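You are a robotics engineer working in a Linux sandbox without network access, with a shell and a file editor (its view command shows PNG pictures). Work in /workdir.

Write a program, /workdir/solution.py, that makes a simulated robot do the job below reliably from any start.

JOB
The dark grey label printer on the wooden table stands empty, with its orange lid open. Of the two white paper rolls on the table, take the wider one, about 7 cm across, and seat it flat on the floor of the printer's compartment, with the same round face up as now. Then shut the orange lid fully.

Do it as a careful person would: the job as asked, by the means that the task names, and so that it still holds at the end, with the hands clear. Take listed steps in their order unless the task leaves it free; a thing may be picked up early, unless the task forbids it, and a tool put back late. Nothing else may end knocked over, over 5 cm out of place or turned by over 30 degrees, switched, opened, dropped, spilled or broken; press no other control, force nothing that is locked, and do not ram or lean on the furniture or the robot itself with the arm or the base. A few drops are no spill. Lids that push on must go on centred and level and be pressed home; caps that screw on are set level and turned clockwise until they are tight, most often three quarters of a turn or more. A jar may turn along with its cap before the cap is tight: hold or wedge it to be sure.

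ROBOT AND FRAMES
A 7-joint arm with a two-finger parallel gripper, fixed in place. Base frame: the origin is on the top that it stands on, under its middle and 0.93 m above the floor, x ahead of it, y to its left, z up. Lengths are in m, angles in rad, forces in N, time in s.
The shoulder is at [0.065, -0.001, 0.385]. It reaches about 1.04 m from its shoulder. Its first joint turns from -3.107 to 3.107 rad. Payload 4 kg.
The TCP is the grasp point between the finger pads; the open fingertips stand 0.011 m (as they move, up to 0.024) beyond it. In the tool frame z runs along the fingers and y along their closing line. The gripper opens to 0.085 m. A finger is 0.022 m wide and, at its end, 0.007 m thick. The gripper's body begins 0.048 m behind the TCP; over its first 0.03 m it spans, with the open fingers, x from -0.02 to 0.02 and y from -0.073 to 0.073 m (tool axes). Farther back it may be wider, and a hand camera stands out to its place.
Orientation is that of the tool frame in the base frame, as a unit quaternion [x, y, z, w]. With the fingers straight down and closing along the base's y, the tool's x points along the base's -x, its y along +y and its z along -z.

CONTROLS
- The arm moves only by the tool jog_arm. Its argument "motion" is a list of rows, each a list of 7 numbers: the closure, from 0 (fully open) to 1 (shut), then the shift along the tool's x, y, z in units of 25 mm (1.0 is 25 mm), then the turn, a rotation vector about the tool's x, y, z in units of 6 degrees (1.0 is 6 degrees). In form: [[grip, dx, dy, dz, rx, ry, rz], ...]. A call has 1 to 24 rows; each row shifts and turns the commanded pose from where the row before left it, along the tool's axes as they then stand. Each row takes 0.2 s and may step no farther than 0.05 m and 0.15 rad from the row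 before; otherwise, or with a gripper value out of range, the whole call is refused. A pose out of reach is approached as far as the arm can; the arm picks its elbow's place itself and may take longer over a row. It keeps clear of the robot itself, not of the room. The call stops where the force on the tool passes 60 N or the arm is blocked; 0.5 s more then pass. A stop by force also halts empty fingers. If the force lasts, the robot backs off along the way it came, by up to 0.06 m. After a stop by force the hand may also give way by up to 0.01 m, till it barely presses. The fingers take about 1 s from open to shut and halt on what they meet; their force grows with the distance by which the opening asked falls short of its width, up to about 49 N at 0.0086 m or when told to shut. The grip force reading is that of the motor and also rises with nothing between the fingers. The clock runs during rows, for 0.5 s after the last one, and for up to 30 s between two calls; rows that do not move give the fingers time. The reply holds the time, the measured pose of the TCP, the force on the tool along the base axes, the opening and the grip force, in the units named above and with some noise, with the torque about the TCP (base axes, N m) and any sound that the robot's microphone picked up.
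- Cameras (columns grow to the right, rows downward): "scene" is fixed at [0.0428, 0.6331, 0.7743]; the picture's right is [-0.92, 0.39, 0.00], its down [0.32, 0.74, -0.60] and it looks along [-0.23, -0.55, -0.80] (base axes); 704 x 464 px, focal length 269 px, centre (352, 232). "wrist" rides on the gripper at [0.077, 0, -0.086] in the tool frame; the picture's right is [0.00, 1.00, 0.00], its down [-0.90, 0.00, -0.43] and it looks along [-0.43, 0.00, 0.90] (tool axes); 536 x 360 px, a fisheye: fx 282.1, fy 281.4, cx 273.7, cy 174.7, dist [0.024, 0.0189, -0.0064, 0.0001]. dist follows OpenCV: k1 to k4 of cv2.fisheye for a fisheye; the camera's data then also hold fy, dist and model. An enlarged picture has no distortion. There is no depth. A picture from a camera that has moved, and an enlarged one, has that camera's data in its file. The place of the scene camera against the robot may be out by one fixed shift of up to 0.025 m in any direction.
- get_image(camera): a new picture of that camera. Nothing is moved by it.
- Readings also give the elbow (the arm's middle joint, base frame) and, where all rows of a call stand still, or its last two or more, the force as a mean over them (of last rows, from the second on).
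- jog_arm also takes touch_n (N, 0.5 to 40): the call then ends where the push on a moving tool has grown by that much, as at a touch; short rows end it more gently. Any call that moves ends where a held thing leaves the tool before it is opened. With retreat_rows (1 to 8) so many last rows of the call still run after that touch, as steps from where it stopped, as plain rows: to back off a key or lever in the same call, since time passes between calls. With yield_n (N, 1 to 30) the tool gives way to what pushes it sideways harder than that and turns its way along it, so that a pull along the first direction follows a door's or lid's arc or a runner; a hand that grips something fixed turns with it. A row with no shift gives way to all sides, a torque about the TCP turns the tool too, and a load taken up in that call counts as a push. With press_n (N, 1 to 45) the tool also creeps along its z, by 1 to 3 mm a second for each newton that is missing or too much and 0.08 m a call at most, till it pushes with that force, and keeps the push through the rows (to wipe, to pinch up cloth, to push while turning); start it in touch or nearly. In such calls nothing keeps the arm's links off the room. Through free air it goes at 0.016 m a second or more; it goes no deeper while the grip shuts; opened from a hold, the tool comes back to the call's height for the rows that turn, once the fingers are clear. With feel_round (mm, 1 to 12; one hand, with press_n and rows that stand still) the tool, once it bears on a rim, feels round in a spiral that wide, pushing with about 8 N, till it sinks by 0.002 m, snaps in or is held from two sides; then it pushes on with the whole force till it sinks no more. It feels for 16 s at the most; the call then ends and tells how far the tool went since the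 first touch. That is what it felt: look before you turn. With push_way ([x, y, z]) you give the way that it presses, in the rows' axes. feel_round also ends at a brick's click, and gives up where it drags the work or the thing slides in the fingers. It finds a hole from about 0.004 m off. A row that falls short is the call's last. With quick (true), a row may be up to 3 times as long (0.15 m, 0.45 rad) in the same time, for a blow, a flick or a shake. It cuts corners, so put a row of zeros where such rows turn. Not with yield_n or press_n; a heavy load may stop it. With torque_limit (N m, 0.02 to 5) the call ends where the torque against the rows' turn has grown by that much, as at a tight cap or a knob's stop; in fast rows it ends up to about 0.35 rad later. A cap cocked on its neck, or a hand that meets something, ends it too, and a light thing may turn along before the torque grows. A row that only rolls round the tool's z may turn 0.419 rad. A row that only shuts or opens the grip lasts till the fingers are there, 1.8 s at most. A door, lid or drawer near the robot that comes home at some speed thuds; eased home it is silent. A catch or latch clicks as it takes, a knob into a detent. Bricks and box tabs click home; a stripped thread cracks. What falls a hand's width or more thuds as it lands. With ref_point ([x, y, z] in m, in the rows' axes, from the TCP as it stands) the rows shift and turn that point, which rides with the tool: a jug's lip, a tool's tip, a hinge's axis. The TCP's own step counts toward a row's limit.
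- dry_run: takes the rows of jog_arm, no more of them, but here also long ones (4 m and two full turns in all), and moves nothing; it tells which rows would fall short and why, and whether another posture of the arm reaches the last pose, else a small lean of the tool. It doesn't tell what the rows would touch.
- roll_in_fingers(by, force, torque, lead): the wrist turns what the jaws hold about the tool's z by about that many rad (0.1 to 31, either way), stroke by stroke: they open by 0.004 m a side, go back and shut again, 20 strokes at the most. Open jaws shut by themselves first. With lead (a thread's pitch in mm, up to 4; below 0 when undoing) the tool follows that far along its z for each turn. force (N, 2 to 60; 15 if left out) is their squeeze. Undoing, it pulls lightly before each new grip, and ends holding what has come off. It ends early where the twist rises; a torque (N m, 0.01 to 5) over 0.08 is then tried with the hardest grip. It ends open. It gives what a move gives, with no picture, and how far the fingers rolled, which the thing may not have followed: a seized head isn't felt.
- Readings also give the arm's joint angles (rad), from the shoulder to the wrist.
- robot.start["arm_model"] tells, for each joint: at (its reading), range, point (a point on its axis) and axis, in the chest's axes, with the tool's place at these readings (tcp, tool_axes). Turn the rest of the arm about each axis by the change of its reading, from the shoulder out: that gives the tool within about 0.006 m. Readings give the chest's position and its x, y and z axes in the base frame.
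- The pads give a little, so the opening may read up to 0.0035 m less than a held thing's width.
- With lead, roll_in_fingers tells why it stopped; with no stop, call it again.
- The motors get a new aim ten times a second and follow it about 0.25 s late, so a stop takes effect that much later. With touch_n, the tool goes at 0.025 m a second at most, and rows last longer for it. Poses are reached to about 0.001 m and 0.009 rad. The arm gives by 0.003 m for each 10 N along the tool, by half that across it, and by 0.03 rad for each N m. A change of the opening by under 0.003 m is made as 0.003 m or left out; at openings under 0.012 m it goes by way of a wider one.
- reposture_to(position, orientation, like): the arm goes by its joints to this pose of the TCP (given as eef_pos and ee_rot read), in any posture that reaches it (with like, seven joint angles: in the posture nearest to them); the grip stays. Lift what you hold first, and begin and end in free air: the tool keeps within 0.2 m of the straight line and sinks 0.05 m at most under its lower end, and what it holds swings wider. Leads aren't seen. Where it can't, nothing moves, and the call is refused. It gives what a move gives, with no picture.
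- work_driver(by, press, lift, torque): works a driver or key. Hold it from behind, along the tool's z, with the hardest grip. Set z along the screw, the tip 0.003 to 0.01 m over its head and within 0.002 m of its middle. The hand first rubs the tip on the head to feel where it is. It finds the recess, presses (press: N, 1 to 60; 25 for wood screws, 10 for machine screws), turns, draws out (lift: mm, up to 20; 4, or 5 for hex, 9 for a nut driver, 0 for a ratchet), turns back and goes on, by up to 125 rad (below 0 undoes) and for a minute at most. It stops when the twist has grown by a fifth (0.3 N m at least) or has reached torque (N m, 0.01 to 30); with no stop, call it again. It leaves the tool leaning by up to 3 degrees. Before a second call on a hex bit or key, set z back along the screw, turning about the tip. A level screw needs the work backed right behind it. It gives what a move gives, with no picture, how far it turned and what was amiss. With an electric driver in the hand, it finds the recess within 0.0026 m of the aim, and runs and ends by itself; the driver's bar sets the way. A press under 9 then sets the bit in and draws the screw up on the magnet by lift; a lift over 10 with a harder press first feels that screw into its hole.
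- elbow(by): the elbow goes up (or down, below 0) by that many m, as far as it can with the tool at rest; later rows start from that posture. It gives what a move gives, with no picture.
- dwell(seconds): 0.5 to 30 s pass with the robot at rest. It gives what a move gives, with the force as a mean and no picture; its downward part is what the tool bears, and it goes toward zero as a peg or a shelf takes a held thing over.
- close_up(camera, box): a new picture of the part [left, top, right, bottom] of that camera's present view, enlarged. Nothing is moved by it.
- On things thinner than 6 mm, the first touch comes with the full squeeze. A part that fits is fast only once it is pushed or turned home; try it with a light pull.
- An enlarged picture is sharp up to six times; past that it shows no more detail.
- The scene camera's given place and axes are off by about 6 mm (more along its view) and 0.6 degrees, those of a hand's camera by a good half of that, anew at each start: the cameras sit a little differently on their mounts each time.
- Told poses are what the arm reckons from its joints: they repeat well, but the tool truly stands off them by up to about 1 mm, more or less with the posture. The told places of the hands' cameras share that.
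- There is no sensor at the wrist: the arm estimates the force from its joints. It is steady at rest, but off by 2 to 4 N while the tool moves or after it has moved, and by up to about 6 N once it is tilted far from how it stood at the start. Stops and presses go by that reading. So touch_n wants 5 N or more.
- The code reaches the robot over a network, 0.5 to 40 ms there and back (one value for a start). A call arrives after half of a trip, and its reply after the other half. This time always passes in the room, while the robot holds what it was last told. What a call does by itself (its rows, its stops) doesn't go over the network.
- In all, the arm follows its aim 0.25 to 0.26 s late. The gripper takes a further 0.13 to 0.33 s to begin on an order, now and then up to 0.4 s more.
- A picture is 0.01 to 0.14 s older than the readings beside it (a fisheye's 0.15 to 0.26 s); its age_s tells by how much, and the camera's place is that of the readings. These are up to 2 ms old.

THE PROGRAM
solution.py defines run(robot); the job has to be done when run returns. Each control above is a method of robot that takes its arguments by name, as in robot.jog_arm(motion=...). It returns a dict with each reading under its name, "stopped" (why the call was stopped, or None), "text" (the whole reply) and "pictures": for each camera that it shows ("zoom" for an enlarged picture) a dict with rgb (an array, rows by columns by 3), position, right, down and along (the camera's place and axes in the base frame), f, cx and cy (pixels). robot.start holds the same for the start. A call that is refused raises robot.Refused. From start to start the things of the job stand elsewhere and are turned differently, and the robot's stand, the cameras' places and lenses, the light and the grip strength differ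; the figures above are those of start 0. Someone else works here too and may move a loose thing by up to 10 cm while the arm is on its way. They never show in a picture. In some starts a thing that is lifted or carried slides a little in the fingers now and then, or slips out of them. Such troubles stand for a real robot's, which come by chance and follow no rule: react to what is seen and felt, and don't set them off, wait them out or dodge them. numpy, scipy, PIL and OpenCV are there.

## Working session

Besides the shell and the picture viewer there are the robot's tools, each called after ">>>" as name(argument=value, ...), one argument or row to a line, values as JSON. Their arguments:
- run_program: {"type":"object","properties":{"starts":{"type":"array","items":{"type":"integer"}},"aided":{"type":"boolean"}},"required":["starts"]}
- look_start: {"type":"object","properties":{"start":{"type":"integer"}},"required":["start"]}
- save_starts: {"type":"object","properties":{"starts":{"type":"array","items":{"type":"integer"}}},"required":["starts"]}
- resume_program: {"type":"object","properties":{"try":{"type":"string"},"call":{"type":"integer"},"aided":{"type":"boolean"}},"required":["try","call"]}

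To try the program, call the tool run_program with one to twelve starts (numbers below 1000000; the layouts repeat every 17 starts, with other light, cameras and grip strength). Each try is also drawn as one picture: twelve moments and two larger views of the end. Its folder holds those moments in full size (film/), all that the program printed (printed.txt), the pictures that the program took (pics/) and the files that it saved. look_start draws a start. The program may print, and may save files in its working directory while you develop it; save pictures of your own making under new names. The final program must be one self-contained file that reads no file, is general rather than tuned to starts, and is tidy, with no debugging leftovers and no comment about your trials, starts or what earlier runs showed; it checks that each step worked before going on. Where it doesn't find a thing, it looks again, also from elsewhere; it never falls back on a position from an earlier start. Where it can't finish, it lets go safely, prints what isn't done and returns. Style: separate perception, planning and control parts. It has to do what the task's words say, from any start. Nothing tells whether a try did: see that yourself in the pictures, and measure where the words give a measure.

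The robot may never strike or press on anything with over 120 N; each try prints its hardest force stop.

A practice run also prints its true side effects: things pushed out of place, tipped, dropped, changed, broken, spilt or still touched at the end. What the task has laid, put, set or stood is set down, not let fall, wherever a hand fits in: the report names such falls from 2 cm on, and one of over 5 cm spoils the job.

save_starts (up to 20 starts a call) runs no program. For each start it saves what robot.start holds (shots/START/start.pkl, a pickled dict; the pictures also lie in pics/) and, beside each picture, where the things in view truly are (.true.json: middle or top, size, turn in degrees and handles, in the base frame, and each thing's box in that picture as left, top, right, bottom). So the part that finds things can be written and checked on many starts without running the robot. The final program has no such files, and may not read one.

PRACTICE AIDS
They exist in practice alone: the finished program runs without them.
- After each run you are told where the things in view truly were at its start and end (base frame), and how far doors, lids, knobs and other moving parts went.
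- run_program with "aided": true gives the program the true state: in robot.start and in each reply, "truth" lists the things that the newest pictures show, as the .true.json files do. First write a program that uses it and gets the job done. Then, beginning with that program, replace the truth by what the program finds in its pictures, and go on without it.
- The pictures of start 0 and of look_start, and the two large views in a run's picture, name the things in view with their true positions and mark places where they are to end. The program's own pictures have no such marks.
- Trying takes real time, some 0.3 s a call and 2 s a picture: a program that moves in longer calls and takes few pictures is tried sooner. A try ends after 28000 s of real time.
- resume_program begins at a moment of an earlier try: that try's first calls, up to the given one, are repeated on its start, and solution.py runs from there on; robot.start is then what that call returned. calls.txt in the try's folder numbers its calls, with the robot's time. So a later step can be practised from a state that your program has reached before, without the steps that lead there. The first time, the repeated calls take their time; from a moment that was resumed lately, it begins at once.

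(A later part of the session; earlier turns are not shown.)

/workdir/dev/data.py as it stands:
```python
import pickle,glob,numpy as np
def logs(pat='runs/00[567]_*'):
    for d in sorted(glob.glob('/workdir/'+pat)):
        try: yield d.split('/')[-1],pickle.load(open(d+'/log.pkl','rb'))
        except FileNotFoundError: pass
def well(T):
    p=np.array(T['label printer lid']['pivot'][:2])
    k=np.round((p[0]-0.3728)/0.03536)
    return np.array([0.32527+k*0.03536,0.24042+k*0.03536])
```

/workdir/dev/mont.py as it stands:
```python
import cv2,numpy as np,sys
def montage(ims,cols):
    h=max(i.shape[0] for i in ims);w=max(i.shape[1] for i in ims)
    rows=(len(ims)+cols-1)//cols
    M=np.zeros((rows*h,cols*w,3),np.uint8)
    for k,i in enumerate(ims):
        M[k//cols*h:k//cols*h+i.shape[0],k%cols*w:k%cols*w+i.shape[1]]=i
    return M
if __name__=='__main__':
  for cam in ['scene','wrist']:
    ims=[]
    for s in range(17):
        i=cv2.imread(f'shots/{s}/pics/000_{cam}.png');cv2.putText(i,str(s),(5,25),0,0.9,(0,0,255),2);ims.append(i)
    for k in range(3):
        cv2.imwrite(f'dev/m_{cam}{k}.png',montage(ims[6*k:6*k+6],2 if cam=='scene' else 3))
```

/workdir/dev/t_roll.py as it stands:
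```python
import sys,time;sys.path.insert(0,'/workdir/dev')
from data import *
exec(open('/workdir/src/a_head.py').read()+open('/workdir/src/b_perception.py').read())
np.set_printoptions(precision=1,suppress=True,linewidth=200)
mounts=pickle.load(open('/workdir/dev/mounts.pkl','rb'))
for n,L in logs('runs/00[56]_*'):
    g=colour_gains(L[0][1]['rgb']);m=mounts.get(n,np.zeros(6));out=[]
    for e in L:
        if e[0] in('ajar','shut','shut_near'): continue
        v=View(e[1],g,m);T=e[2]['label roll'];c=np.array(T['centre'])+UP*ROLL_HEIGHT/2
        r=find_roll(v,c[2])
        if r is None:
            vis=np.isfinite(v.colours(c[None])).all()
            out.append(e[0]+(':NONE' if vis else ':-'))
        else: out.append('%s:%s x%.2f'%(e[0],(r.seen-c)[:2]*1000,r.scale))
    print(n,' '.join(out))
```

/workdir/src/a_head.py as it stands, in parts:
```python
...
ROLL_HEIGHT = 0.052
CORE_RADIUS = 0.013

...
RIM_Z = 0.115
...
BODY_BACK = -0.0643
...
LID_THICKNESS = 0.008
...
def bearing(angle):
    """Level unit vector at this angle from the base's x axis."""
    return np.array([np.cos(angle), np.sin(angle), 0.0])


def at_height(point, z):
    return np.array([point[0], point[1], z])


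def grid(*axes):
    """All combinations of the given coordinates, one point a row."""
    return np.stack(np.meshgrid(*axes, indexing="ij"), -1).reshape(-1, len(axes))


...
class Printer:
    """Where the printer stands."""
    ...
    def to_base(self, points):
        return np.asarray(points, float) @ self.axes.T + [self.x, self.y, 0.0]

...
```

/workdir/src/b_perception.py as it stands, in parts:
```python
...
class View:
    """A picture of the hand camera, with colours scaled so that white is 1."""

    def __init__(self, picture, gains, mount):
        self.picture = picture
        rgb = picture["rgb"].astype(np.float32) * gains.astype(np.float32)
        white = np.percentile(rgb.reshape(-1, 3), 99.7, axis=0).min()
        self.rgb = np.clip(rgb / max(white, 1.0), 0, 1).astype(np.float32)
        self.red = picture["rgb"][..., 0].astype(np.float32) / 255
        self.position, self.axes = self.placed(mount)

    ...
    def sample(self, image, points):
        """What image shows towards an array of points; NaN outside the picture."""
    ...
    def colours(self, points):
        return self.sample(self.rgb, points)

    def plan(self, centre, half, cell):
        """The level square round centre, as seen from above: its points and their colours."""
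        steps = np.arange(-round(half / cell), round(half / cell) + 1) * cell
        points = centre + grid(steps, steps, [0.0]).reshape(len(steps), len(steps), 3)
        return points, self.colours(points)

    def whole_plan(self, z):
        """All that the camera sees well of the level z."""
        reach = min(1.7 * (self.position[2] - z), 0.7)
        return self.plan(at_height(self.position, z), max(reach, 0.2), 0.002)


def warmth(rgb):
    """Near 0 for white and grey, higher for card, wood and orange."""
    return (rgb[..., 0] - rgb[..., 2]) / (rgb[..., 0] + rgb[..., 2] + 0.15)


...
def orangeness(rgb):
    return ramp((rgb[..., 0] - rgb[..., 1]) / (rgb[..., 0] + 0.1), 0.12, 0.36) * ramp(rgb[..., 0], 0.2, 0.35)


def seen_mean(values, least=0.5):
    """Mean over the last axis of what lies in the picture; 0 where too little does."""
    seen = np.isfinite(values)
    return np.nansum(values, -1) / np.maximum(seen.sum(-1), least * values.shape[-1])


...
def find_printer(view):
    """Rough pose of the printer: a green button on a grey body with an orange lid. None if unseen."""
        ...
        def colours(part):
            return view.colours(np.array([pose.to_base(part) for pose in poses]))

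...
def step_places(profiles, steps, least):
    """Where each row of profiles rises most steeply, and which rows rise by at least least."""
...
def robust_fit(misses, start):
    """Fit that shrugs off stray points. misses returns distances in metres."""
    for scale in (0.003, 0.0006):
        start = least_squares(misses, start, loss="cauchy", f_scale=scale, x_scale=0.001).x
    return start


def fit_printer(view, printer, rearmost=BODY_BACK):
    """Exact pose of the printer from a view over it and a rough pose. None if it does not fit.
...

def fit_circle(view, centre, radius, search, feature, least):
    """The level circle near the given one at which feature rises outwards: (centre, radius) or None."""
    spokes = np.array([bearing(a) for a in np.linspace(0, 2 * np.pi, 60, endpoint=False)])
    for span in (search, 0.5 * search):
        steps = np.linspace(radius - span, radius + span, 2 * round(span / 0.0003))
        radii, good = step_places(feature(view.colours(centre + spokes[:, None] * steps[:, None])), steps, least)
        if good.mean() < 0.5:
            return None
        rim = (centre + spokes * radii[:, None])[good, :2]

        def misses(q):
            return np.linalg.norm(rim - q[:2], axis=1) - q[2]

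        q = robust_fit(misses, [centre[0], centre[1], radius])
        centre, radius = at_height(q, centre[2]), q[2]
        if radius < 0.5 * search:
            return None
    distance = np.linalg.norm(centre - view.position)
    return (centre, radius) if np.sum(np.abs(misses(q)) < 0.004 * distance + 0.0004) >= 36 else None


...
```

View /workdir/shots/5/pics/000_scene.png

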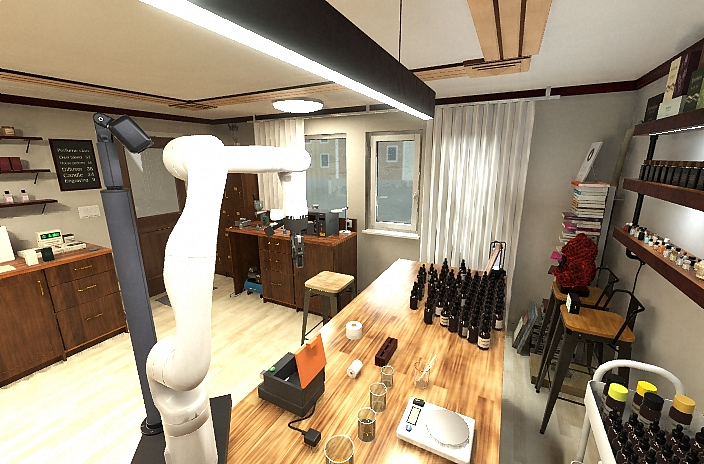

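```bash
cd /workdir && python - <<'E'
s=open('src/b_perception.py').read()
s=s.replace('''        self.red = picture["rgb"][..., 0].astype(np.float32) / 255
''','''        self.red, _, self.blue = cv2.split(picture["rgb"].astype(np.float32) / 255)
''')
s=s.replace('''    """A picture of the hand camera, with colours scaled so that white is 1."""''','''    """A picture of the hand camera: rgb with the colour cast undone, red and blue as taken."""''')
s=s[:s.index('def fit_circle(')]+'''def sight_printer(view, expected, rearmost=BODY_BACK):
    """Exact pose of the printer, where it is expected or else anywhere in the view. None if unseen."""
    printer = fit_printer(view, expected, rearmost)
    if printer is None:
        rough = find_printer(view)
        printer = rough and fit_printer(view, rough, rearmost)
    return printer


def lid_covers(view, printer):
    """Whether the orange lid, and no longer the grey compartment, shows between the printer's sides."""
    top = grid(np.linspace(-0.045, 0.025, 8), np.linspace(-0.05, 0.05, 11), [RIM_Z + LID_THICKNESS])
    return seen_mean(orangeness(view.colours(printer.to_base(top)))) > 0.4


def fit_core(view, centre, least):
    """The level circle near centre at which card gives way to paper: (centre, radius) or None."""
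    spokes = np.array([bearing(a) for a in np.linspace(0, 2 * np.pi, 60, endpoint=False)])
    radius = CORE_RADIUS
    for span in (0.008, 0.004):
        steps = np.arange(radius - span, radius + span, 0.0003)
        radii, good = step_places(view.sample(view.blue, centre + spokes[:, None] * steps[:, None]), steps, least)
        if good.mean() < 0.5:
            return None
        rim = (centre + spokes * radii[:, None])[good, :2]

        def misses(q):
            return np.linalg.norm(rim - q[:2], axis=1) - q[2]

        q = robust_fit(misses, [centre[0], centre[1], radius])
        centre, radius = at_height(q, centre[2]), q[2]
        if not 0.7 < radius / CORE_RADIUS < 1.4:
            return None
    blur = 0.003 * np.linalg.norm(centre - view.position) + 0.0004
    return (centre, radius) if np.sum(np.abs(misses(q)) < blur) >= 40 else None


@dataclass
class Roll:
    """The roll's upper face as a view shows it: its middle on the level assumed, and how large it looks."""
    eye: np.ndarray
    middle: np.ndarray
    scale: float

    @property
    def by_size(self):
        """The face's middle, with its distance judged by its size instead."""
        return self.eye + (self.middle - self.eye) / self.scale


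def find_roll(view, top_z, near=None, within=0.03):
    """The roll standing with its upper face at about top_z: an even card core in a wide white ring.

    The whole view is searched unless a place is given. None if it is not seen.
    """
    points, rgb = view.whole_plan(top_z) if near is None else view.plan(at_height(near, top_z), within + 0.032, 0.002)
    radius = np.hypot(*np.meshgrid(*[np.arange(-16, 17) * 0.002] * 2))
    core, ring = radius < 0.0095, (radius > 0.017) & (radius < 0.031)

    def mean(image, mask):
        kernel = (mask / mask.sum()).astype(np.float32)
        return cv2.filter2D(np.nan_to_num(image), -1, kernel, borderType=cv2.BORDER_CONSTANT)

    warm, blue = warmth(rgb), view.sample(view.blue, points)
    contrast, step = mean(warm, core) - mean(warm, ring), mean(blue, ring) - mean(blue, core)
    variance = sum(np.maximum(mean(warm ** 2, part) - mean(warm, part) ** 2, 0) for part in (core, ring))
    plausible = (contrast < 0.42) & (np.abs(mean(warm, ring)) < 0.15) & (step > 0.06)
    score = plausible * contrast / (np.sqrt(variance) + 0.015)
    for _ in range(3):
        best = np.unravel_index(score.argmax(), score.shape)
        if score[best] < (3.5 if near is None else 1.8):
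            break
        circle = fit_core(view, points[best], 0.25 * step[best])
        if circle is not None:
            return Roll(view.position, circle[0], circle[1] / CORE_RADIUS)
        score[np.linalg.norm(points - points[best], axis=-1) < 0.02] = 0
    return None


'''
open('src/b_perception.py','w').write(s)
s=open('src/a_head.py').read()
s=s.replace('CORE_RADIUS = 0.013','CORE_RADIUS = 0.0126')
open('src/a_head.py','w').write(s)
s=open('dev/t_roll.py').read()
s=s.replace("r=find_roll(v,c[2])","r=find_roll(v,c[2]) if e[0] in('start','survey','cal0','cal50','cal-50','lost','roll_high') else find_roll(v,c[2],c+[.003,.004,0])").replace('r.seen','r.middle')
s=s.replace("        if e[0] in('ajar','shut','shut_near'): continue\n","""        if e[0] in('ajar','shut','shut_near','seated_high'):
            v=View(e[1],g,m);t=Printer(*well(e[2]),np.radians(135));top = grid(np.linspace(-0.045, 0.025, 8), np.linspace(-0.05, 0.05, 11), [RIM_Z + LID_THICKNESS])
            out.append('%s lid %.2f'%(e[0],seen_mean(orangeness(v.colours(t.to_base(top))))))
            if e[0]!='seated_high': continue
""")
open('dev/t_roll.py','w').write(s)
E
time python dev/t_roll.py
```

```text
005_start0 start:[-1.4  0.5] x0.94 survey:[0.7 0.7] x0.94 cal50:[0.2 1.2] x1.00 cal-50:- cal0:[0.6 1.7] x0.98 roll_high:[0.3 1.3] x1.01 roll_low:[-0.3  0.9] x1.02 roll_low:[-0.3  0.8] x1.01 roll_at:[-0.1  1.1] x1.02 gripped:[0.1 1.7] x1.02 lifted:[-0.1  1.6] x1.02 over:[0.6 1.6] x1.02 inside:[0.2 3.1] x1.01 released:[0.3 2.3] x1.02 seated:[0.2 2.1] x1.01 seated_high lid 0.01 seated_high:[-0.1  2.4] x1.00 ajar lid 0.37 shut lid 0.00
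005_start2 start:NONE survey:NONE cal50:[-1.4 -0.8] x0.98 cal-50:- cal0:[-1.7 -0.9] x0.99 roll_high:[-1.1 -0.8] x1.00 roll_low:[-1.4 -0.7] x1.01 roll_at:[-2.  -0.1] x1.01 gripped:[-2.3 -0. ] x1.02 lifted:[-3.   0.3] x1.01 over:[-1.8  0.3] x1.01 inside:[-2.3  0.6] x1.01 released:[-2.   0.1] x1.02 seated:[-1.4 -0. ] x1.00 seated_high lid 0.01 seated_high:[-1.9 -0.3] x0.99 ajar lid 0.55 shut lid 0.47
005_start7 start:NONE survey:[-0.2 -0.3] x0.97 cal50:[ 0.3 -0.1] x0.99 cal-50:- cal0:[-0.1 -0.5] x0.99 roll_high:[-0.2 -1. ] x0.99 roll_low:[-0.3  0.4] x1.00 roll_at:[-0.1 -0.2] x1.00 gripped:[-0.2 -0.1] x1.00 lifted:[-0.5 -1.5] x0.98 over:[ 2.5 -0.8] x0.97
006_start18 start:[-1.  -1.7] x0.97 survey:[-2.6 -1.5] x0.95 cal50:NONE cal-50:- cal0:[ 0.5 -2.4] x1.00 roll_high:[ 0.3 -0.9] x1.01 roll_low:[ 0.7 -1.5] x1.02 roll_low:[-0.2 -0.8] x1.02 roll_at:[-0.  -0.8] x1.02 gripped:[ 0.1 -1.2] x1.02 lifted:[-1.4 -2. ] x1.00 over:- lost:[ 1.8 -1.9] x1.00
006_start21 start:[0.7 0.3] x0.97 survey:- survey:[1.1 1. ] x0.98 cal50:[0.6 0.6] x0.98 cal-50:NONE cal0:[0.4 0.9] x0.99 roll_high:[1.5 0.4] x1.01 roll_low:[1.4 0.4] x1.02 roll_low:[1.1 1. ] x1.01 roll_at:[0.6 1.1] x1.01 gripped:[1.  1.1] x1.02 lifted:[ 3.6 -2.1] x1.04 over:[0.5 1. ] x1.01 lost:[1.  1.1] x1.00
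006_start22 start:[-3.1  0.3] x0.97 survey:[-1.6  2.2] x0.99 cal50:NONE cal-50:- cal0:NONE roll_high:[-0.7  0.3] x1.00 roll_low:[0.1 0.5] x1.02 roll_at:NONE gripped:[-0.1 -1.2] x1.06 lifted:[0.4 1.7] x1.01 over:- lost:[-1.5  1.9] x0.99
006_start23 start:[-3.5 -2.2] x0.91 survey:[-2.9 -2. ] x0.89 cal50:[-1.5 -2.8] x0.98 cal-50:- cal0:[-1.2 -1.7] x0.97 roll_high:[-1.3 -0.8] x0.98 roll_low:[-0.8 -1. ] x1.00 roll_at:[-0.5 -1.2] x1.02 gripped:[-0.6 -1.2] x1.01 lifted:[-1.9 -1.5] x0.98 over:- lost:-
006_start24 start:[-0.1 -0.6] x1.01 survey:[ 0.8 -0.1] x1.01 cal50:[ 0.5 -0.5] x0.99 cal-50:NONE cal0:[ 0.6 -0.3] x0.99 roll_high:[ 1.3 -0.4] x1.02 roll_low:[-8.4 12.1] x1.01 roll_low:[1.5 0.1] x1.02 roll_at:[1.8 0.1] x1.02 gripped:[ 1.6 -0.6] x1.02 lifted:[1.9 0.4] x1.02 over:[ 0.8 -0. ] x1.03 inside:[-0.2  0.6] x1.02 released:[1.1 0.8] x1.02 seated:[1.4 0.5] x1.00 seated_high lid 0.01 seated_high:[1.8 0.1] x1.00 ajar lid 0.43 shut_near lid 0.34 shut lid 0.27
006_start25 start:[-1.5 -3.4] x0.93 survey:- cal50:[-1.4 -1.5] x0.96 cal-50:- cal0:- roll_high:[-0.6 -0.7] x0.99 roll_low:[-1.9 -0.7] x1.00 roll_at:[-2.2 -0.3] x1.00 gripped:[-2.7 -0.6] x1.00 lifted:[-0.8 -0.1] x1.00 over:- lost:-
006_start30 start:NONE survey:[-1.6 -0.8] x0.97 cal50:NONE cal-50:- cal0:[-0.8 -2.2] x0.98 roll_high:[-0.6 -0.6] x1.01 roll_low:[-0.7 -0.1] x1.01 roll_at:[ 0.  -0.6] x1.02 gripped:[-2.   0.3] x1.01 lifted:[-0.9  0.1] x1.00 over:- lost:[-0.2 -0.7] x0.98
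006_start31 start:[ 0.8 -1.2] x0.89 survey:[ 0.9 -1. ] x0.92 cal50:[ 1.6 -1.5] x0.94 cal-50:- cal0:[ 2.1 -1. ] x0.98 roll_high:[ 1.3 -1. ] x0.98 roll_low:[ 1.1 -0.9] x0.99 roll_at:[ 1.1 -0.6] x1.00 gripped:[0.2 0.1] x0.99 lifted:[-0.1 -0.3] x0.99 over:[ 0.5 -0.1] x1.00 inside:[ 0.3 -0.6] x1.01 released:[ 0.3 -0.1] x1.01 seated:[ 0.6 -0.2] x0.97 seated_high lid 0.00 seated_high:[ 0.7 -0.1] x0.95 ajar lid 0.15 shut_near lid 0.15 shut lid 0.00
real	0m13.684s
user	0m13.298s
sys	0m0.612s
```

```bash
cd /workdir && cat > dev/t_dbg2.py <<'E'
import sys,time;sys.path.insert(0,'/workdir/dev')
from data import *
from mont import montage
ims=[]
for n,L in logs():
    for e in L:
        if e[0] in('shut','shut_near') or (e[0] in('roll_at',) and n[-2:] in('22','30')): ims.append(e[1]['rgb'][:,:,::-1])
cv2.imwrite('/workdir/dev/a.png',montage(ims[:12],3))
E
python dev/t_dbg2.py
```

```text
Traceback (most recent call last):
  File "/workdir/dev/t_dbg2.py", line 8, in <module>
    cv2.imwrite('/workdir/dev/a.png',montage(ims[:12],3))
    ^^^
NameError: name 'cv2' is not defined
```

View /workdir/dev/a.png

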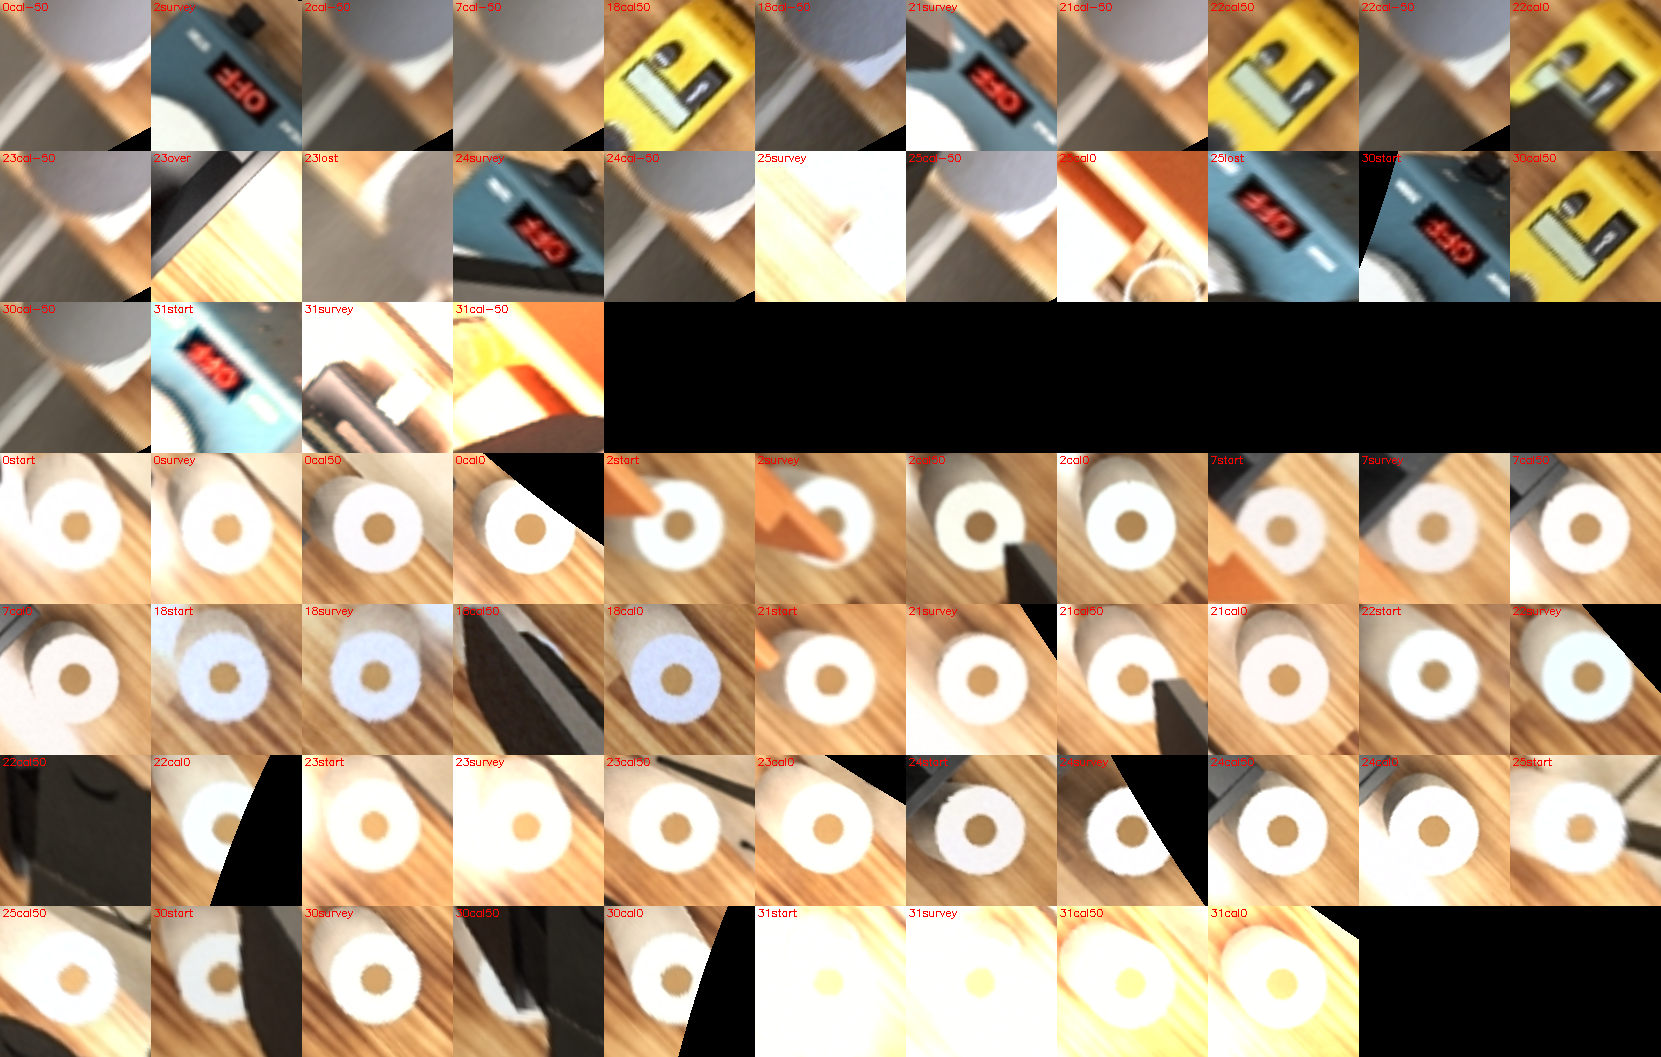

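```bash
cd /workdir && sed -i 's/^import sys,time;/import sys,time,cv2;/' dev/t_dbg2.py && python dev/t_dbg2.py
```

```text
(no output)
```

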